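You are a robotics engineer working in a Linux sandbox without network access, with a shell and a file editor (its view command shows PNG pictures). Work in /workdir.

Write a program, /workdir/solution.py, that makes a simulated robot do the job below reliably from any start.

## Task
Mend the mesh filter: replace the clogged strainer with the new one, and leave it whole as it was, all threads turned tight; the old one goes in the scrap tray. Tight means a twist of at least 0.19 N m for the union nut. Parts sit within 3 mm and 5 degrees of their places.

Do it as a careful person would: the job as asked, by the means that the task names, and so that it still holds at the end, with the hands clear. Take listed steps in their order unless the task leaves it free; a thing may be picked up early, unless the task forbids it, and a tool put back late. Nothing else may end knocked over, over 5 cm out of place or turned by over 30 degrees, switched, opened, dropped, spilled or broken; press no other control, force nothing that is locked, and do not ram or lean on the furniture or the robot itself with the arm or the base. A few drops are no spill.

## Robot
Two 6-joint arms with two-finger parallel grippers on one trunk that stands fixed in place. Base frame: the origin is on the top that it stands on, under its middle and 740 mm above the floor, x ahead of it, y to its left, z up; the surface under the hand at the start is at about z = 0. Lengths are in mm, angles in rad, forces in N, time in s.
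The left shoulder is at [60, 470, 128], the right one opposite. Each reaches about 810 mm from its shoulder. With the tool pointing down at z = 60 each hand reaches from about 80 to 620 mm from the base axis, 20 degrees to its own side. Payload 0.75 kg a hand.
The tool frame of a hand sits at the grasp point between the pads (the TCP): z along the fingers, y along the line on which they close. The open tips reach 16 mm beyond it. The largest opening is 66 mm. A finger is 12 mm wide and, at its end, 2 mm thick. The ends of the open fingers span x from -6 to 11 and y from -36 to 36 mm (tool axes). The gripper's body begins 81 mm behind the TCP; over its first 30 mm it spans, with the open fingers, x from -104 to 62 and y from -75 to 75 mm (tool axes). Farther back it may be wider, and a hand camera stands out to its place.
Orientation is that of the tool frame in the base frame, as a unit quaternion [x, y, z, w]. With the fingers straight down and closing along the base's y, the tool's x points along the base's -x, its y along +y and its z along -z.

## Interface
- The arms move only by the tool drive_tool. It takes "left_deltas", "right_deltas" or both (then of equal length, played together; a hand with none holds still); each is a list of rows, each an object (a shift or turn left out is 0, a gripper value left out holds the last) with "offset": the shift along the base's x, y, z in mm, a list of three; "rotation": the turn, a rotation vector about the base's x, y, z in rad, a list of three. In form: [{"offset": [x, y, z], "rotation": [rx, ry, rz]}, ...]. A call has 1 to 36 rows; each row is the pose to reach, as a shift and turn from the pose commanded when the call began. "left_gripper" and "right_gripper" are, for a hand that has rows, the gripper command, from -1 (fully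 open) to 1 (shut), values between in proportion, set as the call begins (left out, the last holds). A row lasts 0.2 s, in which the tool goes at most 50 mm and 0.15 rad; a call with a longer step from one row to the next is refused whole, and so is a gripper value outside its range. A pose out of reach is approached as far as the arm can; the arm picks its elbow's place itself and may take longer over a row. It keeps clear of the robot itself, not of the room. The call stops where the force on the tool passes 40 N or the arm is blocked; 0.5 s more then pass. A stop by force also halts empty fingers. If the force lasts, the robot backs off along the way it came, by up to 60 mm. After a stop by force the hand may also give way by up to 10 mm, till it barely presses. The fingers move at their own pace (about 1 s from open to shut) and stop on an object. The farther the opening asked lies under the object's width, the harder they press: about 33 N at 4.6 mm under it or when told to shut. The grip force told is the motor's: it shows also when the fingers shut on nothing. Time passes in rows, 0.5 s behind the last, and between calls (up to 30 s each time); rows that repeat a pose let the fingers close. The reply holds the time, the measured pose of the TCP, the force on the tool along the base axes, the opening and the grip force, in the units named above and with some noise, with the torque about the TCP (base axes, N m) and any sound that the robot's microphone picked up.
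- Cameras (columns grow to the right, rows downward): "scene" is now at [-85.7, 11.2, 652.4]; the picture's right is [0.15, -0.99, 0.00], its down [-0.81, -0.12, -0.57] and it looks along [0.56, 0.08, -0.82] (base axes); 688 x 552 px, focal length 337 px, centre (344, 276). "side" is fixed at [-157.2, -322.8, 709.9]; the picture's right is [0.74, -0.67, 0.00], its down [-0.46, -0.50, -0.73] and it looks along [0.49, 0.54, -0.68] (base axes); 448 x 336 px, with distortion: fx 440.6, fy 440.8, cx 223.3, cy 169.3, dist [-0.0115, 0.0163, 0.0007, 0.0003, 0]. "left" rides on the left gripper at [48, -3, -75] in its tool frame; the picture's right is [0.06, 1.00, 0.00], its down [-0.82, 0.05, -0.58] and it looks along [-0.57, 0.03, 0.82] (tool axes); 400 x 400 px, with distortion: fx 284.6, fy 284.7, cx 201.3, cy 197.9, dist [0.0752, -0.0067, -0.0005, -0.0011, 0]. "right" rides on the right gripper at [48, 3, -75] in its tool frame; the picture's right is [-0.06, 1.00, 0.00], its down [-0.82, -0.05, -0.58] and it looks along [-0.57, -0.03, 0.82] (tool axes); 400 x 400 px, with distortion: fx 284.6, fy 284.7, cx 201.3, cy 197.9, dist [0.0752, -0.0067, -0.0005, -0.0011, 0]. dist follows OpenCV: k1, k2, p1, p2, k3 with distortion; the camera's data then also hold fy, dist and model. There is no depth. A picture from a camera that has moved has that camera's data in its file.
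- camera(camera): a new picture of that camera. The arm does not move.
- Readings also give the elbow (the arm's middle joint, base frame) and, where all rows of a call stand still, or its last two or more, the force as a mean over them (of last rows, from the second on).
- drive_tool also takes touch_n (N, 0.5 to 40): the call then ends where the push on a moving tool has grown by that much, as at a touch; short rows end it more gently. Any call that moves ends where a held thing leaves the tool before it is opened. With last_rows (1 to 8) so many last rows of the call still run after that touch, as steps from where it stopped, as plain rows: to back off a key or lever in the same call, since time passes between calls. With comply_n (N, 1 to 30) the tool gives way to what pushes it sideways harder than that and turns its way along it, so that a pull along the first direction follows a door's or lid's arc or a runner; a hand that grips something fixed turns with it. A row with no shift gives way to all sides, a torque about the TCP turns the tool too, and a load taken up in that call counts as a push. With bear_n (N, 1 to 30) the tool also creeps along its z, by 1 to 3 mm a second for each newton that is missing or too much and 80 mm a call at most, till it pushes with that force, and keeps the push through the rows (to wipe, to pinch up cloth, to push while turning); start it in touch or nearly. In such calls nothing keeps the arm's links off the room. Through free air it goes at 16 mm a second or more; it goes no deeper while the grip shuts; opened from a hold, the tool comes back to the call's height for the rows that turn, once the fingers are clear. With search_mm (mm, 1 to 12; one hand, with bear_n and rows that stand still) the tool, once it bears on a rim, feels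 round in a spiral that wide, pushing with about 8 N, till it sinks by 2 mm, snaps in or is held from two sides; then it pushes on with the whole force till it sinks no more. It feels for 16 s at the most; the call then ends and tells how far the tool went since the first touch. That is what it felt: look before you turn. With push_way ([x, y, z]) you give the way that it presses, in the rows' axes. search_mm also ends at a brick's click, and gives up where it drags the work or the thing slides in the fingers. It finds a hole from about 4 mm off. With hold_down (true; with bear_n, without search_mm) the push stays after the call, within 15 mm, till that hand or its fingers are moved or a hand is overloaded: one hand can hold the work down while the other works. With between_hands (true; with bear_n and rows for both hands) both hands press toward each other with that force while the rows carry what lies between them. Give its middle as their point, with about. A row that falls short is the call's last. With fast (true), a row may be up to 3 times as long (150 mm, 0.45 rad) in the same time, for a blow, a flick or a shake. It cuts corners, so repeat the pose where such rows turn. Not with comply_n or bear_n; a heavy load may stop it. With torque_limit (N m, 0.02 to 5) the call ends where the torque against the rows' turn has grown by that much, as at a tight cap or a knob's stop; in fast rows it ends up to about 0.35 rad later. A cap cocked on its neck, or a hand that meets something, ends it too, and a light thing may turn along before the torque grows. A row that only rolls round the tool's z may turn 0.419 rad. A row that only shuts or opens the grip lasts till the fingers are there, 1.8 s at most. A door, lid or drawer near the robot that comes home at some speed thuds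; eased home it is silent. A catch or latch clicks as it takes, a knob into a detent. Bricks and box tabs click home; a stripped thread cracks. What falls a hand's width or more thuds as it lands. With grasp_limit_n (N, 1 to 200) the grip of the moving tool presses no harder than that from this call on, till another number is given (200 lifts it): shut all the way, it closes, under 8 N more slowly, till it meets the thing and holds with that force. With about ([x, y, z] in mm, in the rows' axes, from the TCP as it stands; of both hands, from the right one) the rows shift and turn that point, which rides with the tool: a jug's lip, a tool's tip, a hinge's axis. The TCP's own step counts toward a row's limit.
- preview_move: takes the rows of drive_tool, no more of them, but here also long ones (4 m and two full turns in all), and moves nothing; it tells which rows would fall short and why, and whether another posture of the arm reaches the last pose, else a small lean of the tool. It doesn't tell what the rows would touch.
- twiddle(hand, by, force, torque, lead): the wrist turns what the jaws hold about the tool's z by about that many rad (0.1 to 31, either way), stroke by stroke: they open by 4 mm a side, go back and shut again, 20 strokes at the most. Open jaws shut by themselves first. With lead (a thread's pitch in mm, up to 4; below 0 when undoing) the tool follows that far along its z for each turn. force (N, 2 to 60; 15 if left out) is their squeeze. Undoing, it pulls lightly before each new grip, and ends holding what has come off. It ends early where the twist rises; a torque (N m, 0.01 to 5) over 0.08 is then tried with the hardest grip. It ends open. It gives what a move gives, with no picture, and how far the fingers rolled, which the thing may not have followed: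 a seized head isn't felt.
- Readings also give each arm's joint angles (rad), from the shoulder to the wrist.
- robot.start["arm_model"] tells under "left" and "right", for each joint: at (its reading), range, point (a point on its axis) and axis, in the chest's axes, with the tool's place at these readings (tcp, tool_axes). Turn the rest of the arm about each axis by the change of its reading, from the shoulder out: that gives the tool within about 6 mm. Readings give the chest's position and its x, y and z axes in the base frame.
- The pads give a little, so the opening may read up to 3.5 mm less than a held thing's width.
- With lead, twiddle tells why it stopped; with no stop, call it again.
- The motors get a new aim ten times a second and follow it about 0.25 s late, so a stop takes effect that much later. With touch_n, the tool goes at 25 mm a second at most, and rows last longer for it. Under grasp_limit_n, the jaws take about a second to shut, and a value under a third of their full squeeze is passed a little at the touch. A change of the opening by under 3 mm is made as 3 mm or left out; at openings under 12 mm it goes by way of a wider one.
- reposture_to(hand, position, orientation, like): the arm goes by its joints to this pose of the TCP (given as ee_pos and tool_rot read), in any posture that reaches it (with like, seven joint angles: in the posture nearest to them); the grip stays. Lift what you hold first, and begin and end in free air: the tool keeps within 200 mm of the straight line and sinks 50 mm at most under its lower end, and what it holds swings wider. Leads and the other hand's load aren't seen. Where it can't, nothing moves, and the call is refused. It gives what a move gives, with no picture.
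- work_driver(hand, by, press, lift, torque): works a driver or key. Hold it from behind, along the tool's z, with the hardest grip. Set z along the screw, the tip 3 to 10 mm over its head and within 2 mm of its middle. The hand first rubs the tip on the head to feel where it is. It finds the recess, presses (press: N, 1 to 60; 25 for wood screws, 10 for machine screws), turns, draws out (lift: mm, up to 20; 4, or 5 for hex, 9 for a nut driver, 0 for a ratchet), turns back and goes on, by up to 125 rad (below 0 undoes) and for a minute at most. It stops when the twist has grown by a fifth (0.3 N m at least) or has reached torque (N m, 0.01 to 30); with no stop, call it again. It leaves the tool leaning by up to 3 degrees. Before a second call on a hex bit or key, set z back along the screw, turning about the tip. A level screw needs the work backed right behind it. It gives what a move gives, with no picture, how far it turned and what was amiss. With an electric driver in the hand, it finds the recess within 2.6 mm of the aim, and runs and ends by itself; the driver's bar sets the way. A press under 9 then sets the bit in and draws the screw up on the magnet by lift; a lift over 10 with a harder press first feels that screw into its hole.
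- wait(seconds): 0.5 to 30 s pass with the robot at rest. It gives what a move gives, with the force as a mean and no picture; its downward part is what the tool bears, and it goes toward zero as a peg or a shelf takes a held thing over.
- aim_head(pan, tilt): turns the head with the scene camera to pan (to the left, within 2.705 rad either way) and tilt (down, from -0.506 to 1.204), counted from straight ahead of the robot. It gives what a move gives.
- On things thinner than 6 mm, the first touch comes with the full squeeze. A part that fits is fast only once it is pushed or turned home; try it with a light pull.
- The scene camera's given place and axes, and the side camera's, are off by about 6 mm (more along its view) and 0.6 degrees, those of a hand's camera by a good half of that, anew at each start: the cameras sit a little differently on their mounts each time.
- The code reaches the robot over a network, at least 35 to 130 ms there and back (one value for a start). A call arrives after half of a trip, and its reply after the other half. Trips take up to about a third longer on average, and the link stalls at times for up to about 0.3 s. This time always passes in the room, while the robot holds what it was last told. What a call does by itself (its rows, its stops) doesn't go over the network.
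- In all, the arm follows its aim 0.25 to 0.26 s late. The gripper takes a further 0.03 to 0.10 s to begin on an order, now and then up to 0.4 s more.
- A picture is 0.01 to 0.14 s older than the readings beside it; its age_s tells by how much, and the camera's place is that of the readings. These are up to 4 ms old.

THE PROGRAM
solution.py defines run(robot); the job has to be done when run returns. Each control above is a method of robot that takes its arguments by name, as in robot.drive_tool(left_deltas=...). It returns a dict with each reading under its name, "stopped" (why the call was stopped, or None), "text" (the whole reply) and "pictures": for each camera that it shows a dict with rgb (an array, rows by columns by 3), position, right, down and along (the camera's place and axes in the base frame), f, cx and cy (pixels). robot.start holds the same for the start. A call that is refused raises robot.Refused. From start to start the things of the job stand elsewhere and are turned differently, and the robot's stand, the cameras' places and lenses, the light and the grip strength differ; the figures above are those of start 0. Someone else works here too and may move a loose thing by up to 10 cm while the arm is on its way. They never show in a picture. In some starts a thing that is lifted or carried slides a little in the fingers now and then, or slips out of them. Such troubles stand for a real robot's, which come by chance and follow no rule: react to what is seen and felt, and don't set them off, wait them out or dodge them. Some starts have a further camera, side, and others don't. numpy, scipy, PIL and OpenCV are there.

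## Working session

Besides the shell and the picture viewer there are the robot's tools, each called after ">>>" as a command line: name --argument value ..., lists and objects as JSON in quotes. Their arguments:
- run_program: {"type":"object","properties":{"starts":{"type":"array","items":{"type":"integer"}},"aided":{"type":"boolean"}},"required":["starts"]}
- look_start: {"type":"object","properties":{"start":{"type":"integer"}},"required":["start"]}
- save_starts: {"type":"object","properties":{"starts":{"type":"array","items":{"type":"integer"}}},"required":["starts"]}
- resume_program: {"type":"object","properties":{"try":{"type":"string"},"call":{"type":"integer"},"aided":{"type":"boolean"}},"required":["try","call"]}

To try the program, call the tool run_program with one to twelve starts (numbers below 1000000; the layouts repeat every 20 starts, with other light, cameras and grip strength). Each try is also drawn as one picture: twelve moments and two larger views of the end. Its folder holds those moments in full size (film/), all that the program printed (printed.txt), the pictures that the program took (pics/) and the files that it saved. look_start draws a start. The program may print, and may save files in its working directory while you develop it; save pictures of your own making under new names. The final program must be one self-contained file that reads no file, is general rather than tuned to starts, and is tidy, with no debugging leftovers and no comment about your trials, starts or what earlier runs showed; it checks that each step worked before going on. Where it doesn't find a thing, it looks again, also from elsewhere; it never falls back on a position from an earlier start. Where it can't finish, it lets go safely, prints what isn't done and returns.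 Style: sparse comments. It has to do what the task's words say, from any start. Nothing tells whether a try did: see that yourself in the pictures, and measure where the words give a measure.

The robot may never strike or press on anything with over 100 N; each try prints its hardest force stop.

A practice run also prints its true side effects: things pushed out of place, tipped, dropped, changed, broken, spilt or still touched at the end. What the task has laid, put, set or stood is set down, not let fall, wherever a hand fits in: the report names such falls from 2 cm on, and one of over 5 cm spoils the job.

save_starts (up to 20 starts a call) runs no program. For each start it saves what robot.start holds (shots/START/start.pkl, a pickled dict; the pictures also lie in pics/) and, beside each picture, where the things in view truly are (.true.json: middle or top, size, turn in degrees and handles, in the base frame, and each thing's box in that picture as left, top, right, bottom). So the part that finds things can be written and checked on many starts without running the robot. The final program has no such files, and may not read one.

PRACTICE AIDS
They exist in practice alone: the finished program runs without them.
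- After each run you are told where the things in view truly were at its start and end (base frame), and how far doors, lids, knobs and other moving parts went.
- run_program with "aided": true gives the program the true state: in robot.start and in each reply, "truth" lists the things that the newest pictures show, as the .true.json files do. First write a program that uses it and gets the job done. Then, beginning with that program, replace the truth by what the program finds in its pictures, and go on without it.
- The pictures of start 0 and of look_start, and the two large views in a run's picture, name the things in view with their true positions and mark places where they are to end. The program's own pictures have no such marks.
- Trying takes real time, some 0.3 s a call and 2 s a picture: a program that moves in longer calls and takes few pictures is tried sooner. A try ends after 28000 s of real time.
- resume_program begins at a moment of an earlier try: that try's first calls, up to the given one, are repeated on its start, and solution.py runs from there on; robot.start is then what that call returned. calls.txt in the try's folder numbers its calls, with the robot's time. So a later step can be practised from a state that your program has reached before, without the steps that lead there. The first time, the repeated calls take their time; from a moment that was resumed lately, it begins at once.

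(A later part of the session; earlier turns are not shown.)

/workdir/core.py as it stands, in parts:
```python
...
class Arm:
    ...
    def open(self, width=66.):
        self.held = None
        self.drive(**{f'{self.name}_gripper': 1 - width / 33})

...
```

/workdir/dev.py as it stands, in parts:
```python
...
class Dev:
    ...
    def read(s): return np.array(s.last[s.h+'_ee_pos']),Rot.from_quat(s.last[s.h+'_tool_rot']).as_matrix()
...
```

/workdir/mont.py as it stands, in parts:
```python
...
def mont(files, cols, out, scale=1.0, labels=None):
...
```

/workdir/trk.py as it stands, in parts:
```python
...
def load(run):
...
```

```bash
cd /workdir && cat devpart.py build.py tt.py mont.py t10.py; ls runs | tail -30
```

```text
import pickle, traceback, time, os
np.set_printoptions(precision=2, suppress=True, linewidth=200)
LOG, VIEWS, TRUTH = [], [], []
RESUME = None
LOGF = []
def log(*a):
    if not LOGF: LOGF.append(open('log.txt', 'w'))
    print(*[round(float(x), 2) if isinstance(x, (float, np.floating)) else x for x in a], file=LOGF[0], flush=True)
class Spy:
    def __init__(s, robot): s.r = robot; s.start = robot.start; s.Refused = robot.Refused; s.n = 0; s.truth = robot.start.get('truth'); s.t0 = time.time()
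    def __getattr__(s, k):
        f = getattr(s.r, k)
        def g(**kw):
            try: o = f(**kw)
            except s.Refused as e: log('   # refused', k, e); raise
            s.n += 1
            if 'truth' in o: s.truth = o['truth']; TRUTH.append((s.n, k, o.get('time'), o['truth'], o.get('left_ee_pos'), o.get('right_ee_pos'), o.get('left_width'), o.get('right_width')))
            t = [l for l in o['text'].split('\n') if not l.startswith(('left_', 'right_', 'time', 'chest', 'head', 'force stops so', 'stops so far')) and 'joints allow' not in l]
            if k != 'camera' and t: log('   #', s.n, k, *t)
            return o
        return g
def show(a, tag=''):
    q = a.joints()
    log(a.rig.robot.n, tag, a.name[0], a.place(), 'tilt', np.array(a.angles(q)) - (a.tilt, 0), 'F', a.reading('force'), 'Tz', a.reading('wrist_torque')[2], 'w', a.width())
def tr(rig, *names, cam=None):
    if cam and rig.robot.truth: rig.view(cam)
    for t in rig.robot.truth or []:
        if any(n in t['name'] for n in names): log('      true', t['name'], t.get('centre'), 'yaw', t.get('yaw'), 'tilt', t.get('tilt'), t.get('foot_top_z'))
def keepview(v, tag, *more):
    VIEWS.append(dict(tag=tag, rgb=v.rgb.astype(np.float16), t=v.t, R=v.R, masked=v.masked, focal=v.focal, centre=v.centre, dist=v.dist, more=more))
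def followed(a, v, x, point, hits, share):
    log(a.rig.robot.n, 'follow', a.held.name, 'foot', (point - a.point) @ a.upright(), 'tilt', np.degrees(x[3:]), hits, share, 'w', a.width())
    keepview(v, 'follow ' + a.held.name, a.rig.robot.n, a.pose(), a.point, a.tilt, a.upright(), a.rig.robot.truth)
def keep(job, tag):
    r = job.rig.robot; log('=====', tag, 'call', r.n, 'time', job.rig.state['time'], 'real %.0f' % (time.time() - r.t0))
    d = {k: (('arm', v.name) if isinstance(v, Arm) else [a.name for a in v] if k == 'arms' else v) for k, v in vars(job).items() if k != 'rig'}
    arms = {a.name: {k: v if k != 'held' or v is None else [n for n, x in globals().items() if x is v][0] for k, v in vars(a).items() if k != 'rig'} for a in job.arms}
    pickle.dump(dict(job=d, arms=arms, tables=job.rig.tables, n=r.n, tag=tag, start={k: v for k, v in r.start.items()}), open(f'state_{r.n}.pkl', 'wb'))
def maybe_resume(job, steps, robot):
    if not RESUME: return job, steps
    d = pickle.load(open(RESUME, 'rb')); robot.n = d['n']; rig = job.rig; rig.tables = d['tables']
    for n, v in d['arms'].items():
        a = getattr(rig, n); vars(a).update(v); a.held = a.held and globals()[a.held]
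    for k, v in d['job'].items():
        setattr(job, k, [getattr(rig, n) for n in v] if k == 'arms' else getattr(rig, v[1]) if isinstance(v, tuple) and isinstance(v[0], str) else v)
    rig.call('wait', seconds=.5)
    return job, steps[[s[0] for s in steps].index(d['tag']):]
def trace(job): log('TROUBLE', traceback.format_exc()[-900:]); [show(a, 'end') for a in job.arms]; tr(job.rig, '', cam='scene')
def finish(job):
    pickle.dump(VIEWS, open('views.pkl', 'wb')); pickle.dump(TRUTH, open('truth.pkl', 'wb'))
    log('===== end call', job.rig.robot.n, 'time', job.rig.state['time'], 'real %.0f' % (time.time() - job.rig.robot.t0))
"""python3 build.py dev [state.pkl] | final"""
import sys,re
src=open('/workdir/core.py').read()+open('/workdir/job.py').read()
if sys.argv[1]=='final':
    out=''.join(l for l in src.splitlines(True) if not l.rstrip().endswith('#D'))
else:
    dev=open('/workdir/devpart.py').read()
    if len(sys.argv)>2:
        dev=dev.replace('RESUME = None',f'RESUME = {sys.argv[2]!r}')
        src=src.replace("    robot = Spy(robot)  #D\n","    robot = Spy(robot); robot.start = pickle.load(open(RESUME, 'rb'))['start']\n")
    out=src+'\n\n'+dev
    open('/workdir/lib.py','w').write(out)
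open('/workdir/solution.py','w').write(out)
compile(out,'solution.py','exec')
import pickle,sys
T=pickle.load(open(f'runs/{sys.argv[1]}/truth.pkl','rb'))
a,b=int(sys.argv[2]),int(sys.argv[3]); names=sys.argv[5:]; side=sys.argv[4]
for t in T:
    if a<=t[0]<=b:
        s=f'{t[0]} {t[1][0]} {t[2]} ee{t[4] if side=="l" else t[5]} w{t[6] if side=="l" else t[7]}'
        for n in names:
            for x in t[3]:
                if n in x['name'] and 'centre' in x: s+=f" |{n} {[int(v) for v in x['centre']]} t{x['tilt']} {[int(v) for v in x['foot_top_z']]}"
        print(s)
import sys, numpy as np, cv2
def mont(files, cols, out, scale=1.0, labels=None):
    ims=[cv2.imread(f) if isinstance(f,str) else f for f in files]
    ims=[cv2.resize(i,None,fx=scale,fy=scale,interpolation=cv2.INTER_CUBIC if scale>1 else cv2.INTER_AREA) for i in ims]
    h=max(i.shape[0] for i in ims); w=max(i.shape[1] for i in ims)
    rows=(len(ims)+cols-1)//cols
    M=np.zeros((rows*h,cols*w,3),np.uint8)
    for k,i in enumerate(ims):
        r,c=divmod(k,cols); M[r*h:r*h+i.shape[0],c*w:c*w+i.shape[1]]=i
        lab=labels[k] if labels else (files[k].split('/')[-1] if isinstance(files[k],str) else str(k))
        cv2.putText(M,lab,(c*w+3,r*h+14),0,0.45,(0,255,255),1)
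    cv2.imwrite(out,M)
if __name__=='__main__':
    mont(sys.argv[4:],int(sys.argv[2]),sys.argv[1],float(sys.argv[3]))
exec(open('core.py').read())
import glob,pickle,os
for r in sorted(glob.glob('runs/025_*')):
    st=pickle.load(open(r+'/state_0.pkl','rb')); s=r[14:].ljust(7)
    for cam in ('left','right','scene'):
        v=[]
        for f in sorted(glob.glob(f'{r}/pics/*_{cam}.png')):
            c=table_colour({'rgb':cv2.imread(f)[:,:,::-1]})/st['tables'][cam]; v.append(c[2]/c[0])
        s+=f' |{cam[0]} '+' '.join('%d'%round(100*x) for x in (v if cam!='scene' else [min(v),max(v)]))
    print(s)
023_start107
023_start109
023_start111
023_start112
023_start117
023_start118
024_start142930
024_start261836
024_start26587
024_start318703
024_start470562
024_start48213
024_start55019
024_start604124
024_start730414
024_start877728
024_start9915
024_start993451
025_start142930
025_start200
025_start201
025_start202
025_start204
025_start206
025_start208
025_start211
025_start218
025_start26587
025_start318703
025_start993451
```

```bash
cd /workdir && python3 t10.py; ls runs/025_start204 runs/025_start204/pics; cat runs/025_start204/printed.txt; grep -n "floor" runs/025_*/log.txt
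```

```text
142930  |l 100 98 100 108 97 99 85 91 |r 100 98 98 100 105 98 100 97 101 96 101 95 93 93 95 96 95 101 101 98 98 95 109 96 |s 100 102
200     |l 100 98 100 105 93 97 85 89 |r 100 102 101 102 107 102 100 101 105 98 106 96 97 96 97 101 100 104 103 101 100 99 108 101 |s 100 101
201     |l 100 116 114 116 104 115 102 101 |r 100 100 98 101 102 100 99 95 96 99 103 100 97 97 94 104 102 98 96 106 109 102 105 97 |s 100 102
202     |l 100 101 102 111 97 102 90 94 |r 100 97 98 102 107 100 96 105 100 99 96 102 96 103 98 97 96 95 98 96 102 102 99 97 97 112 96 |s 100 102
204     |l 100 69 92 71 87 70 89 87 91 84 |r 100 100 100 102 107 100 96 98 101 98 105 95 |s 100 101
206     |l 100 102 102 110 100 101 89 95 |r 100 101 99 104 108 100 102 101 102 103 107 108 107 104 106 101 101 103 103 103 104 103 111 102 |s 99 101
208     |l 100 105 106 111 100 102 90 92 |r 100 100 102 103 110 102 102 100 99 99 103 98 99 100 98 101 100 99 100 100 100 99 114 99 |s 98 100
211     |l 100 101 104 109 100 102 109 98 104 89 93 102 100 105 104 104 104 101 98 100 |r 100 99 98 99 106 96 94 101 93 92 93 92 96 93 |s 100 101
218     |l 100 99 103 106 94 100 108 94 96 80 84 97 95 105 102 97 95 95 |r 100 105 106 101 107 105 99 103 97 97 96 96 98 95 |s 100 103
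26587   |l 100 107 106 112 98 107 93 94 |r 100 103 103 102 108 103 102 100 100 100 105 99 97 97 98 105 99 99 99 106 105 100 109 100 |s 99 100
318703  |l 100 107 109 116 101 109 113 101 108 110 112 |r 100 96 97 97 106 96 98 94 97 95 97 98 95 96 95 95 94 98 96 95 96 95 112 93 |s 99 100
993451  |l 100 100 101 111 98 100 108 99 102 90 92 102 101 104 101 100 101 99 |r 100 102 103 104 111 103 98 106 96 94 97 97 100 100 |s 99 101
runs/025_start204:
calls.txt
film
film.png
log.txt
pics
printed.txt
solution.py
state_0.pkl
state_116.pkl
state_154.pkl
state_160.pkl
state_167.pkl
state_174.pkl
state_28.pkl
state_91.pkl
truth.pkl
views.pkl

runs/025_start204/pics:
000_left.json
000_left.png
000_right.json
000_right.png
000_scene.json
000_scene.png
000_side.json
000_side.png
007_scene.json
007_scene.png
008_scene.json
008_scene.png
009_scene.json
009_scene.png
011_left.json
011_left.png
014_left.json
014_left.png
017_left.json
017_left.png
020_left.json
020_left.png
022_left.json
022_left.png
026_right.json
026_right.png
029_right.json
029_right.png
032_right.json
032_right.png
035_right.json
035_right.png
037_right.json
037_right.png
048_right.json
048_right.png
118_scene.json
118_scene.png
119_scene.json
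119_scene.png
120_scene.json
120_scene.png
124_right.json
124_right.png
139_right.json
139_right.png
146_scene.json
146_scene.png
152_right.json
152_right.png
167_right.json
167_right.png
190_scene.json
190_scene.png
193_left.json
193_left.png
194_scene.json
194_scene.png
197_scene.json
197_scene.png
200_left.json
200_left.png
201_scene.json
201_scene.png
204_scene.json
204_scene.png
207_left.json
207_left.png
208_scene.json
208_scene.png
211_scene.json
211_scene.png
214_left.json
214_left.png
215_scene.json
215_scene.png
216_scene.json
216_scene.png
218_right.json
218_right.png
226_scene.json
226_scene.png
Trouble (lay the clogged strainer in the tray): the tray is not under the hand.
Trouble (lay the clogged strainer in the tray): the tray is not under the hand.
Trouble (lay the clogged strainer in the tray): the tray is not under the hand.
Trouble (lay the clogged strainer in the tray): the tray is not under the hand.
Not done: lay the clogged strainer in the tray; plug the new strainer; seat the new strainer; put the bowl back; tighten the union nut
runs/025_start142930/log.txt:69:floor 0.69 0.14
runs/025_start200/log.txt:72:floor 0.69 0.17
runs/025_start201/log.txt:70:floor 0.67 0.17
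runs/025_start202/log.txt:74:floor 0.72 0.17
runs/025_start204/log.txt:84:floor 0.0 0.86
runs/025_start204/log.txt:107:floor 0.0 0.83
runs/025_start204/log.txt:130:floor 0.0 0.86
runs/025_start204/log.txt:153:floor 0.0 0.89
runs/025_start206/log.txt:75:floor 0.75 0.17
runs/025_start208/log.txt:71:floor 0.72 0.14
runs/025_start211/log.txt:72:floor 0.69 0.14
runs/025_start218/log.txt:70:floor 0.75 0.11
runs/025_start26587/log.txt:74:floor 0.69 0.14
runs/025_start318703/log.txt:77:floor 0.64 0.25
runs/025_start993451/log.txt:74:floor 0.69 0.14
```

```bash
cd /workdir && sed -n '/===== lay the/,/===== plug the/p' runs/025_start201/log.txt; sed -n '/===== take out/,/===== lay the/p' runs/025_start201/log.txt; cat layouts.json | head -c 1500
```

```text
===== lay the clogged strainer in the tray call 128 time 236.2 real 328
   tray [268.3  199.76   0.  ] 1.0
search tray [268.3  199.76   0.  ]
floor 0.67 0.17
136 press 4 l [268.95 200.3    4.73] tilt [-0.  0.] F [ 0.7 -1.1  7.6] Tz 0.08 w 20.7
137 press 4 l [268.97 200.39   4.61] tilt [-0.  0.] F [-1.5  0.7 17.9] Tz 0.08 w 20.7
===== plug the new strainer call 142 time 255.3 real 355
===== take out the clogged strainer and pull its plug call 92 time 173.1 real 261
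search free spot [195.81 -52.72   0.  ]
   plate 45 0.98 [ 0.13 -0.03  0.13]
      rehearse [-2.05 -0.23 -1.53]
      rehearse [ 0.26 -0.57 -1.21]
106 touch [ 285.81 -102.72  115.99] r [ 285.71 -102.38  116.72] tilt [ 0. -0.] F [ 0.4  1.7 10. ] Tz -0.03 w 18.8
107 pinch r [ 286.14 -102.67  117.  ] tilt [ 0. -0.] F [ 1.2 -0.4 10.7] Tz 0.01 w 12.6
112 follow plugged strainer foot [ 0.22  0.07 -0.13] tilt [0. 0.] 30 0.83 w 12.6
122 pull 0 r [194.98 -54.13 180.96] tilt [-0.02 -0.  ] F [ -3.5 -11.3 -12.1] Tz 0.01 w 12.6
122  l [197.12 -57.22 203.9 ] tilt [ 0.01 -0.  ] F [0.1 1.9 3.4] Tz 0.01 w 21.0
124 pull 5 r [195.98 -51.38 187.08] tilt [ 0. -0.] F [ 0.8  3.8 -3.4] Tz 0.01 w 12.6
124  l [196.43 -53.37 191.88] tilt [-0.03 -0.  ] F [ 0.9 -4.6 -0.3] Tz 0.07 w 21.0
===== lay the clogged strainer in the tray call 128 time 236.2 real 328
{"0": {"F": [330.0, 0.0], "N": [319.0, -149.0], "T": [289.0, 256.0], "Tyaw": -100.0, "L": [535.0, 89.0], "Lyaw": -89.0}, "1": {"F": [280.0, -100.0], "N": [191.0, -180.0], "T": [256.0, 201.0], "Tyaw": -101.0, "L": [446.0, -183.0], "Lyaw": -91.0}, "2": {"F": [330.0, 0.0], "N": [261.0, -160.0], "T": [361.0, 263.0], "Tyaw": -64.0, "L": [605.0, -9.0], "Lyaw": -96.0}, "3": {"F": [280.0, -150.0], "N": [392.0, -83.0], "T": [158.0, 96.0], "Tyaw": -107.0, "L": [559.0, -234.0], "Lyaw": -101.0}, "4": {"F": [330.0, 0.0], "N": [411.0, -201.0], "T": [266.0, 202.0], "Tyaw": -110.0, "L": [557.0, 110.0], "Lyaw": -76.0}, "5": {"F": [230.0, -100.0], "N": [62.0, -125.0], "T": [104.0, 156.0], "Tyaw": -58.0, "L": [403.0, -31.0], "Lyaw": -88.0}, "6": {"F": [330.0, -50.0], "N": [177.0, -134.0], "T": [252.0, 170.0], "Tyaw": -95.0, "L": [540.0, 84.0], "Lyaw": -87.0}, "7": {"F": [230.0, 0.0], "N": [245.0, -249.0], "T": [120.0, 250.0], "Tyaw": -61.0, "L": [442.0, -103.0], "Lyaw":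 -77.0}, "8": {"F": [280.0, -150.0], "N": [261.0, -362.0], "T": [202.0, 108.0], "Tyaw": -87.0, "L": [0, 0], "Lyaw": null}, "9": {"F": [280.0, -150.0], "N": [388.0, -136.0], "T": [198.0, 124.0], "Tyaw": -96.0, "L": [563.0, -136.0], "Lyaw": -89.0}, "10": {"F": [330.0, -50.0], "N": [405.0, -282.0], "T": [367.0, 175.0], "Tyaw": -93.0, "L": [584.0, -58.0], "Lyaw": -100.0}, "11": {"F": [330.0, 50.0], "N": [418.0, -204.0], "T": [208.0, 317.0], "Tyaw": -123.0, "L": [562.0, 61.0], "Lyaw": -88.0}, "12": {"F": [180.0, 0.0], "N": [312.0, 17.
```

```bash
cd /workdir && python3 mont.py v/a.png 4 0.8 runs/025_start204/pics/{000,011,014,017,020,022,193,200}_left.png runs/025_start204/pics/{000,026,124,139}_right.png
```

```text
(no output)
```

View /workdir/v/a.png

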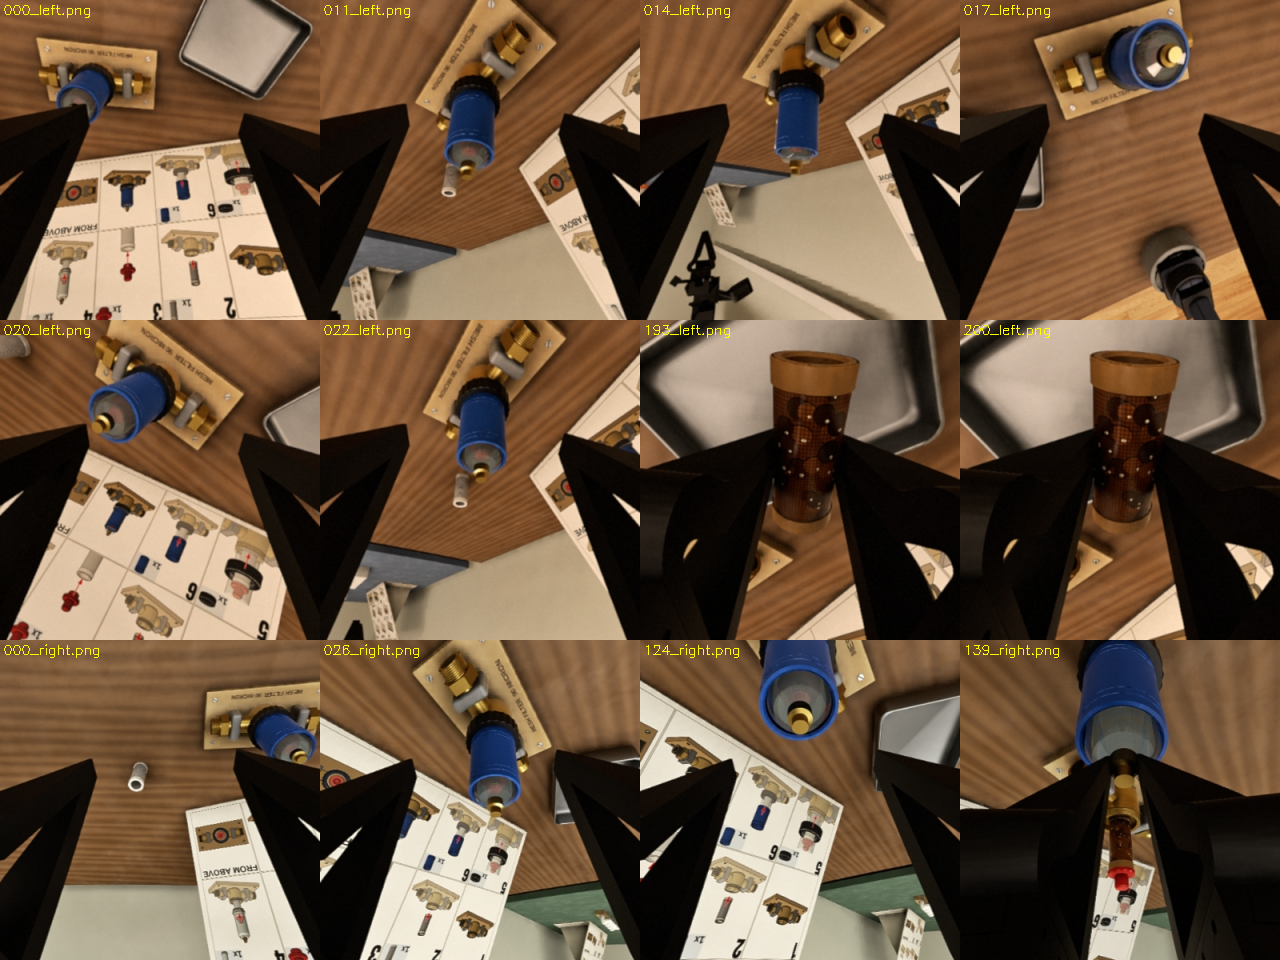

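```bash
cd /workdir && cat > t11.py <<'EOF'
exec(open('core.py').read())
import glob,pickle,os
old=table_colour
def new(picture):
    some = picture['rgb'][::4, ::4].reshape(-1, 3) + 1.
    some = some[(some[:, 0] > 45) & (some[:, 0] < 2.4 * some[:, 1])]
    warmth = some[:, 0] / some[:, 2]
    return np.median(some[warmth > .75 * np.percentile(warmth, 85)], 0)
for r in sorted(glob.glob('runs/02[345]_*')):
    s=r[5:].ljust(16)
    for cam in ('left','right','scene','side'):
        fs=sorted(glob.glob(f'{r}/pics/*_{cam}.png'))
        if not fs: continue
        ims=[{'rgb':cv2.imread(f)[:,:,::-1]} for f in fs]
        o=old(ims[0]); n=new(ims[0])
        c=np.array([new(i) for i in ims])/n; v=c[:,2]/c[:,0]
        s+=f' |{cam[:2]} {n.astype(int)} n/o {n[0]/o[0]:.2f} {(n/o)[2]/(n/o)[0]:.2f} med {np.median(v):.2f} [{v.min():.2f} {v.max():.2f}]' if cam in('left','right') else f' |{cam[:2]} {n[0]/o[0]:.2f} {(n/o)[2]/(n/o)[0]:.2f}'
    print(s)
EOF
python3 t11.py
```

```text
023_start100     |le [89 61 37] n/o 0.97 0.96 med 1.01 [0.81 1.15] |ri [110  77  48] n/o 0.99 0.97 med 1.00 [0.93 1.16] |sc 0.99 0.99 |si 1.01 0.98
023_start101     |le [109  74  45] n/o 0.98 0.95 med 1.08 [0.83 1.16] |ri [118  84  54] n/o 0.99 0.99 med 0.97 [0.92 1.08] |sc 1.00 0.98 |si 1.00 0.96
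023_start102     |le [109  78  51] n/o 0.99 0.99 med 0.97 [0.79 1.08] |ri [102  72  45] n/o 0.99 0.99 med 0.99 [0.93 1.10] |sc 1.02 0.97 |si 1.00 1.00
023_start104     |le [141 101  62] n/o 0.99 0.97 med 0.99 [0.83 1.11] |ri [134  99  63] n/o 1.00 0.98 med 0.98 [0.93 1.08] |sc 1.02 0.97 |si 1.01 0.98
023_start105     |le [105  77  49] n/o 1.01 0.99 med 1.05 [0.99 1.12] |ri [103  78  49] n/o 0.99 1.01 med 1.04 [0.90 1.13] |sc 1.00 1.00 |si 1.00 1.00
023_start106     |le [133  87  52] n/o 0.93 0.89 med 1.01 [0.84 1.11] |ri [143  96  59] n/o 0.97 0.97 med 1.00 [0.95 1.10] |sc 1.01 0.99 |si 1.01 0.98
023_start107     |le [116  80  47] n/o 0.93 0.94 med 1.09 [0.84 1.15] |ri [129  88  51] n/o 0.92 0.91 med 1.00 [0.96 1.10] |sc 1.01 0.98 |si 0.99 0.96
023_start109     |le [103  72  42] n/o 0.95 0.92 med 1.04 [0.94 1.15] |ri [109  77  45] n/o 0.96 0.95 med 0.97 [0.94 1.07] |sc 0.98 0.97 |si 1.00 0.96
023_start111     |le [106  75  47] n/o 0.99 0.97 med 1.03 [0.92 1.13] |ri [113  81  51] n/o 0.99 0.97 med 0.97 [0.91 1.07] |sc 0.98 1.00 |si 1.00 1.00
023_start112     |le [96 68 44] n/o 0.99 0.99 med 1.00 [0.82 1.15] |ri [95 68 44] n/o 1.01 0.99 med 1.00 [0.89 1.16] |sc 1.00 1.00 |si 1.00 1.00
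023_start117     |le [121  89  58] n/o 0.99 1.01 med 1.00 [0.81 1.10] |ri [124  95  64] n/o 1.00 0.98 med 0.97 [0.93 1.08] |sc 1.00 0.98 |si 1.00 0.98
023_start118     |le [104  81  57] n/o 1.00 0.98 med 1.01 [0.88 1.13] |ri [112  85  62] n/o 0.99 0.99 med 0.96 [0.94 1.05] |sc 0.99 0.99 |si 1.00 1.00
024_start142930  |le [127  93  60] n/o 0.99 0.98 med 0.99 [0.84 1.11] |ri [129  97  64] n/o 0.99 0.99 med 0.98 [0.93 1.11] |sc 1.00 0.98 |si 0.98 0.98
024_start261836  |le [139 103  67] n/o 1.01 0.98 med 1.01 [0.91 1.10] |ri [126  94  62] n/o 1.00 0.98 med 0.99 [0.94 1.10] |sc 1.01 0.98 |si 1.02 0.95
024_start26587   |le [139 113  82] n/o 1.00 1.00 med 1.06 [0.92 1.12] |ri [128 103  76] n/o 0.99 1.01 med 1.00 [0.97 1.07] |sc 0.99 1.00 |si 0.99 1.00
024_start318703  |le [122  88  52] n/o 1.01 0.99 med 1.04 [0.93 1.15] |ri [119  87  57] n/o 0.99 0.99 med 0.96 [0.93 1.07] |sc 0.98 0.98 |si 0.95 0.89
024_start470562  |le [104  78  50] n/o 0.99 0.99 med 1.00 [0.85 1.10] |ri [98 71 45] n/o 0.99 0.99 med 1.00 [0.94 1.12] |sc 1.00 1.00 |si 0.99 0.98
024_start48213   |le [123  85  51] n/o 0.93 0.96 med 1.03 [0.86 1.13] |ri [157 110  71] n/o 1.00 0.97 med 0.95 [0.87 1.06] |sc 1.00 0.99 |si 1.03 0.95
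024_start55019   |le [103  76  52] n/o 1.00 1.00 med 1.07 [0.82 1.14] |ri [106  77  52] n/o 1.00 1.00 med 1.03 [0.98 1.13] |sc 1.00 0.98 |si 1.01 0.96
024_start604124  |le [114  82  50] n/o 0.97 0.97 med 0.97 [0.84 1.06] |ri [137  95  58] n/o 0.96 0.96 med 0.97 [0.92 1.03] |sc 1.01 0.99 |si 1.02 0.98
024_start730414  |le [130  98  65] n/o 0.99 0.99 med 1.03 [0.95 1.12] |ri [138 109  75] n/o 1.00 0.99 med 0.97 [0.93 1.10] |sc 1.00 0.99 |si 1.00 0.99
024_start877728  |le [125  91  60] n/o 1.01 0.99 med 1.03 [0.88 1.12] |ri [152 116  79] n/o 1.00 1.00 med 0.99 [0.97 1.13] |sc 1.00 0.99 |si 1.01 0.99
024_start9915    |le [102  76  48] n/o 1.01 0.99 med 1.01 [0.89 1.11] |ri [114  87  57] n/o 1.00 0.98 med 0.98 [0.89 1.10] |sc 1.00 1.00 |si 1.00 0.98
024_start993451  |le [119  87  56] n/o 0.98 1.00 med 0.99 [0.87 1.10] |ri [114  84  54] n/o 1.00 1.00 med 1.00 [0.95 1.11] |sc 0.98 0.98 |si 0.93 0.91
025_start142930  |le [127  93  60] n/o 0.99 0.98 med 0.99 [0.85 1.11] |ri [129  97  64] n/o 0.99 0.99 med 0.97 [0.93 1.10] |sc 1.00 0.98 |si 0.98 0.98
025_start200     |le [143 106  72] n/o 0.99 0.97 med 0.98 [0.82 1.08] |ri [164 116  76] n/o 0.99 0.99 med 0.99 [0.93 1.09] |sc 0.99 0.98 |si 1.01 0.99
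025_start201     |le [104  73  44] n/o 0.98 0.97 med 1.09 [0.80 1.20] |ri [113  85  57] n/o 0.99 0.99 med 0.97 [0.93 1.05] |sc 0.99 0.99 |si 0.98 0.96
025_start202     |le [169 126  79] n/o 0.99 0.97 med 1.01 [0.88 1.13] |ri [151 111  70] n/o 0.99 0.99 med 0.97 [0.94 1.11] |sc 0.99 1.00 |si 1.01 1.01
025_start204     |le [120  77  44] n/o 0.71 0.64 med 0.96 [0.80 1.09] |ri [122  88  55] n/o 0.99 0.99 med 0.98 [0.96 1.07] |sc 1.02 0.98 |si 0.98 0.95
025_start206     |le [108  81  53] n/o 1.00 0.98 med 1.01 [0.87 1.14] |ri [107  82  54] n/o 1.00 1.00 med 1.01 [0.98 1.11] |sc 0.99 0.99 |si 1.00 0.98
025_start208     |le [152 107  66] n/o 0.99 0.98 med 1.01 [0.86 1.14] |ri [118  86  54] n/o 1.00 0.99 med 1.00 [0.97 1.16] |sc 0.99 0.97 |si 0.99 0.98
025_start211     |le [115  83  51] n/o 0.99 0.97 med 1.02 [0.87 1.13] |ri [118  86  55] n/o 0.99 0.99 med 0.94 [0.90 1.06] |sc 0.99 1.00 |si 0.99 0.97
025_start218     |le [107  70  42] n/o 0.95 0.92 med 0.98 [0.82 1.16] |ri [115  78  48] n/o 0.97 0.97 med 0.96 [0.91 1.10] |sc 0.98 0.97 |si 0.97 0.93
025_start26587   |le [139 113  82] n/o 1.00 1.00 med 1.03 [0.91 1.12] |ri [128 103  76] n/o 0.99 1.01 med 0.99 [0.96 1.09] |sc 0.99 1.00 |si 0.99 1.00
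025_start318703  |le [122  88  52] n/o 1.01 0.99 med 1.04 [0.99 1.15] |ri [119  87  57] n/o 0.99 0.99 med 0.96 [0.93 1.13] |sc 0.98 0.98 |si 0.95 0.89
025_start993451  |le [119  87  56] n/o 0.98 1.00 med 0.99 [0.85 1.11] |ri [114  84  54] n/o 1.00 1.00 med 0.99 [0.94 1.11] |sc 0.98 0.98 |si 0.93 0.91
```

```bash
cd /workdir && for r in runs/025_*; do echo $r $(sed -n '/===== lay the/,/===== plug the/p' $r/log.txt | grep "press" | sed 's/tilt.*F/F/; s/Tz.*//' | awk '{printf "%s | ", $0}' | cut -c1-260); done; for r in runs/025_*; do echo $r $(sed -n '/===== set the bowl/,/===== take out/p' $r/log.txt | grep "press" | sed 's/tilt.*F/F/; s/Tz.*//' | awk '{printf "%s | ", $0}' | cut -c1-300); done
```

```text
runs/025_start142930 134 press 4 l [381.96 169.74 3.36] F [ 0.3 -0.8 8.3] | 135 press 4 l [381.98 169.72 3.25] F [ 0.7 -1.7 14. ] |
runs/025_start200 138 press 4 l [306.73 257.48 3.64] F [-0.6 0.3 14. ] | 139 press 4 l [306.76 257.36 3.52] F [-1.4 0.8 19.6] |
runs/025_start201 136 press 4 l [268.95 200.3 4.73] F [ 0.7 -1.1 7.6] | 137 press 4 l [268.97 200.39 4.61] F [-1.5 0.7 17.9] |
runs/025_start202 138 press 4 l [389.44 271.57 3.35] F [ 1.4 -1.1 10.1] | 139 press 4 l [389.46 271.52 3.23] F [-0.3 0.5 15.5] |
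runs/025_start204 186 press 4 r [ 333.45 -398.36 -0.11] F [1.9 0.7 1.7] | 187 press 4 r [ 333.23 -398.64 -0.72] F [-1.5 -0.1 15.2] | 188 press 4 r [ 333.85 -398.4 -0.76] F [-5.5 -2. 17.8] | 197 press 4 l [324.51 342.47 0.24] F [ 2.3 -0.4 8.9] | 198 press 4 l [324
runs/025_start206 141 press 4 l [267.26 169.76 3.91] F [ 1.2 -1.7 12.3] | 142 press 4 l [267.27 169.73 3.92] F [ 1.4 -1.7 16.5] |
runs/025_start208 136 press 4 l [214.72 109.83 3.67] F [ 1.2 -1.4 14.1] | 137 press 4 l [214.72 109.85 3.67] F [ 0.9 -2.7 16.6] |
runs/025_start211 140 press 4 l [216.97 324.8 3.08] F [-1.3 2.3 21.4] | 141 press 4 l [216.92 324.79 2.98] F [-2. 3.2 28.3] |
runs/025_start218 138 press 4 l [420.9 306.88 3.39] F [-3.3 1.9 7.8] | 139 press 4 l [420.89 306.88 3.29] F [-5.9 2.6 14.5] |
runs/025_start26587 138 press 4 l [132.72 260.64 4.25] F [-0.2 2. 10.4] | 139 press 4 l [132.72 260.64 4.25] F [-0.5 3.8 24.1] |
runs/025_start318703 143 press 4 l [174.13 97.96 2.75] F [ 0.8 -1.6 6.8] | 144 press 4 l [174.23 97.64 2.67] F [ 0.1 0.2 17.4] |
runs/025_start993451 140 press 4 l [217.04 319.4 3.75] F [-0.2 -0.4 7.8] | 141 press 4 l [217.06 319.38 3.64] F [-3.5 1.2 19. ] |
runs/025_start142930 89 press 4 r [ 244.98 -180.65 -0.85] F [-0.6 0. 4.7] | 90 press 4 r [ 246.35 -178.89 -0.53] F [ 1. 1.2 13.8] |
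runs/025_start200 89 press 4 r [ 236.57 -113.33 -0.31] F [0.2 0.1 7.5] | 90 press 4 r [ 237.42 -111.36 -0.34] F [ 0.4 1.8 12.4] |
runs/025_start201 89 press 4 r [ 246.42 -273.71 0.05] F [-1.7 -0.7 13.4] | 90 press 4 r [ 247.98 -272.39 0.28] F [-0.4 -0.8 18.4] |
runs/025_start202 94 press 4 r [235.93 -60.92 -0.34] F [0.3 0.7 6.4] | 95 press 4 r [236.25 -60.12 -0.35] F [ 1. -0.2 11. ] |
runs/025_start204 113 press 4 r [ 255.96 -119.08 -0.46] F [ 1.8 2.7 11.6] | 114 press 4 r [ 255.95 -119.1 -0.55] F [-2.4 -5.9 7.9] |
runs/025_start206 87 press 4 r [ 279.79 -196.09 -0.05] F [0.2 1.4 7.9] | 88 press 4 r [ 280.78 -194.89 0.08] F [-1. -1.8 11.4] |
runs/025_start208 90 press 4 r [ 196.61 -270.1 0.5 ] F [ 0.2 0.4 10.3] | 91 press 4 r [ 197.05 -269.72 0.51] F [ 0.7 1. 16. ] |
runs/025_start211 89 press 4 l [245.42 167.82 -0.31] F [ 1.6 -1.5 8.6] | 90 press 4 l [245.87 166.84 -0.23] F [ 1.5 -0.9 13.5] |
runs/025_start218 88 press 4 l [246.58 168.53 -0.7 ] F [ 2.2 -3.7 12.9] |
runs/025_start26587 92 press 4 r [ 187.93 -135.32 0.75] F [-0.1 2.2 12.2] | 93 press 4 r [ 188.12 -134.74 0.76] F [-0.3 0.7 14.2] |
runs/025_start318703 91 press 4 r [ 199.28 -277.48 -0.4 ] F [-1.2 1.1 8.5] | 92 press 4 r [ 199.7 -277.13 -0.41] F [-1.4 -1. 14.6] |
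runs/025_start993451 90 press 4 l [248.58 165.21 0.13] F [ 0.9 -1.7 9.9] | 91 press 4 l [248.88 164.62 0.12] F [ 1.1 -2. 13.5] |
```

```bash
cd /workdir && cat > t12.py <<'EOF'
import pickle,glob,numpy as np,cv2
from mont import mont
ims=[];lab=[]
for r in sorted(glob.glob('runs/025_*')):
    V=pickle.load(open(r+'/views.pkl','rb')); st=pickle.load(open(r+'/state_0.pkl','rb'))
    for v in V:
        if v['tag']=='scrapped':
            ims.append(np.clip(v['rgb'].astype(np.float32)*(120,85,55),0,255).astype(np.uint8)[:,:,::-1].copy()); lab.append(r[14:])
mont(ims,4,'v/a.png',.8,lab)
EOF
python3 t12.py
```

```text
(no output)
```

View /workdir/v/a.png

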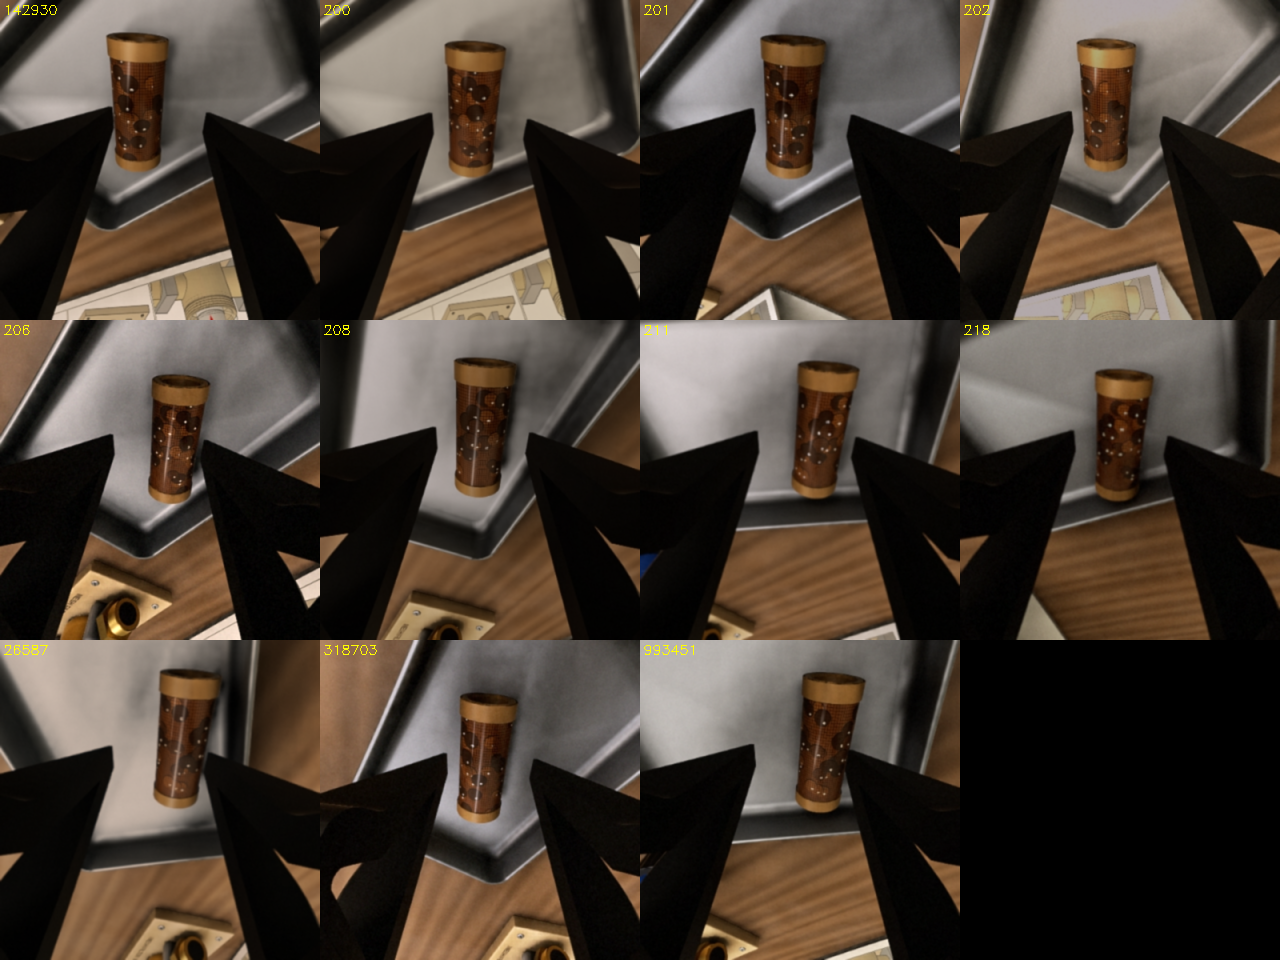

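```bash
cd /workdir && ls shots/0 shots/0/pics; python3 - <<'EOF'
import json
for t in json.load(open('/workdir/shots/0/pics/000_scene.true.json')) if True else []:
    print(t)
EOF
cat layouts.json | python3 -c "
import json,sys
for k,v in json.load(sys.stdin).items(): print(k,v)"
```

```text
shots/0:
pics
start.pkl

shots/0/pics:
000_left.json
000_left.png
000_left.true.json
000_right.json
000_right.png
000_right.true.json
000_scene.json
000_scene.png
000_scene.true.json
000_side.json
000_side.png
000_side.true.json
time_s
things
0 {'F': [330.0, 0.0], 'N': [319.0, -149.0], 'T': [289.0, 256.0], 'Tyaw': -100.0, 'L': [535.0, 89.0], 'Lyaw': -89.0}
1 {'F': [280.0, -100.0], 'N': [191.0, -180.0], 'T': [256.0, 201.0], 'Tyaw': -101.0, 'L': [446.0, -183.0], 'Lyaw': -91.0}
2 {'F': [330.0, 0.0], 'N': [261.0, -160.0], 'T': [361.0, 263.0], 'Tyaw': -64.0, 'L': [605.0, -9.0], 'Lyaw': -96.0}
3 {'F': [280.0, -150.0], 'N': [392.0, -83.0], 'T': [158.0, 96.0], 'Tyaw': -107.0, 'L': [559.0, -234.0], 'Lyaw': -101.0}
4 {'F': [330.0, 0.0], 'N': [411.0, -201.0], 'T': [266.0, 202.0], 'Tyaw': -110.0, 'L': [557.0, 110.0], 'Lyaw': -76.0}
5 {'F': [230.0, -100.0], 'N': [62.0, -125.0], 'T': [104.0, 156.0], 'Tyaw': -58.0, 'L': [403.0, -31.0], 'Lyaw': -88.0}
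6 {'F': [330.0, -50.0], 'N': [177.0, -134.0], 'T': [252.0, 170.0], 'Tyaw': -95.0, 'L': [540.0, 84.0], 'Lyaw': -87.0}
7 {'F': [230.0, 0.0], 'N': [245.0, -249.0], 'T': [120.0, 250.0], 'Tyaw': -61.0, 'L': [442.0, -103.0], 'Lyaw': -77.0}
8 {'F': [280.0, -150.0], 'N': [261.0, -362.0], 'T': [202.0, 108.0], 'Tyaw': -87.0, 'L': [0, 0], 'Lyaw': None}
9 {'F': [280.0, -150.0], 'N': [388.0, -136.0], 'T': [198.0, 124.0], 'Tyaw': -96.0, 'L': [563.0, -136.0], 'Lyaw': -89.0}
10 {'F': [330.0, -50.0], 'N': [405.0, -282.0], 'T': [367.0, 175.0], 'Tyaw': -93.0, 'L': [584.0, -58.0], 'Lyaw': -100.0}
11 {'F': [330.0, 50.0], 'N': [418.0, -204.0], 'T': [208.0, 317.0], 'Tyaw': -123.0, 'L': [562.0, 61.0], 'Lyaw': -88.0}
12 {'F': [180.0, 0.0], 'N': [312.0, 17.0], 'T': [274.0, 278.0], 'Tyaw': -86.0, 'L': [495.0, 77.0], 'Lyaw': -88.0}
13 {'F': [230.0, -100.0], 'N': [267.0, -240.0], 'T': [270.0, 171.0], 'Tyaw': -94.0, 'L': [484.0, -211.0], 'Lyaw': -75.0}
14 {'F': [230.0, -50.0], 'N': [243.0, -260.0], 'T': [100.0, 184.0], 'Tyaw': -57.0, 'L': [486.0, -47.0], 'Lyaw': -107.0}
15 {'F': [230.0, -100.0], 'N': [268.0, -228.0], 'T': [181.0, 114.0], 'Tyaw': -123.0, 'L': [483.0, -40.0], 'Lyaw': -97.0}
16 {'F': [330.0, -100.0], 'N': [324.0, -217.0], 'T': [187.0, 87.0], 'Tyaw': -56.0, 'L': [573.0, -162.0], 'Lyaw': -88.0}
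17 {'F': [180.0, -100.0], 'N': [246.0, -28.0], 'T': [148.0, 149.0], 'Tyaw': -81.0, 'L': [480.0, -120.0], 'Lyaw': -90.0}
18 {'F': [330.0, 50.0], 'N': [314.0, -85.0], 'T': [403.0, 301.0], 'Tyaw': -91.0, 'L': [562.0, -46.0], 'Lyaw': -100.0}
19 {'F': [280.0, -100.0], 'N': [251.0, -251.0], 'T': [274.0, 147.0], 'Tyaw': -94.0, 'L': [463.0, -78.0], 'Lyaw': -86.0}
```

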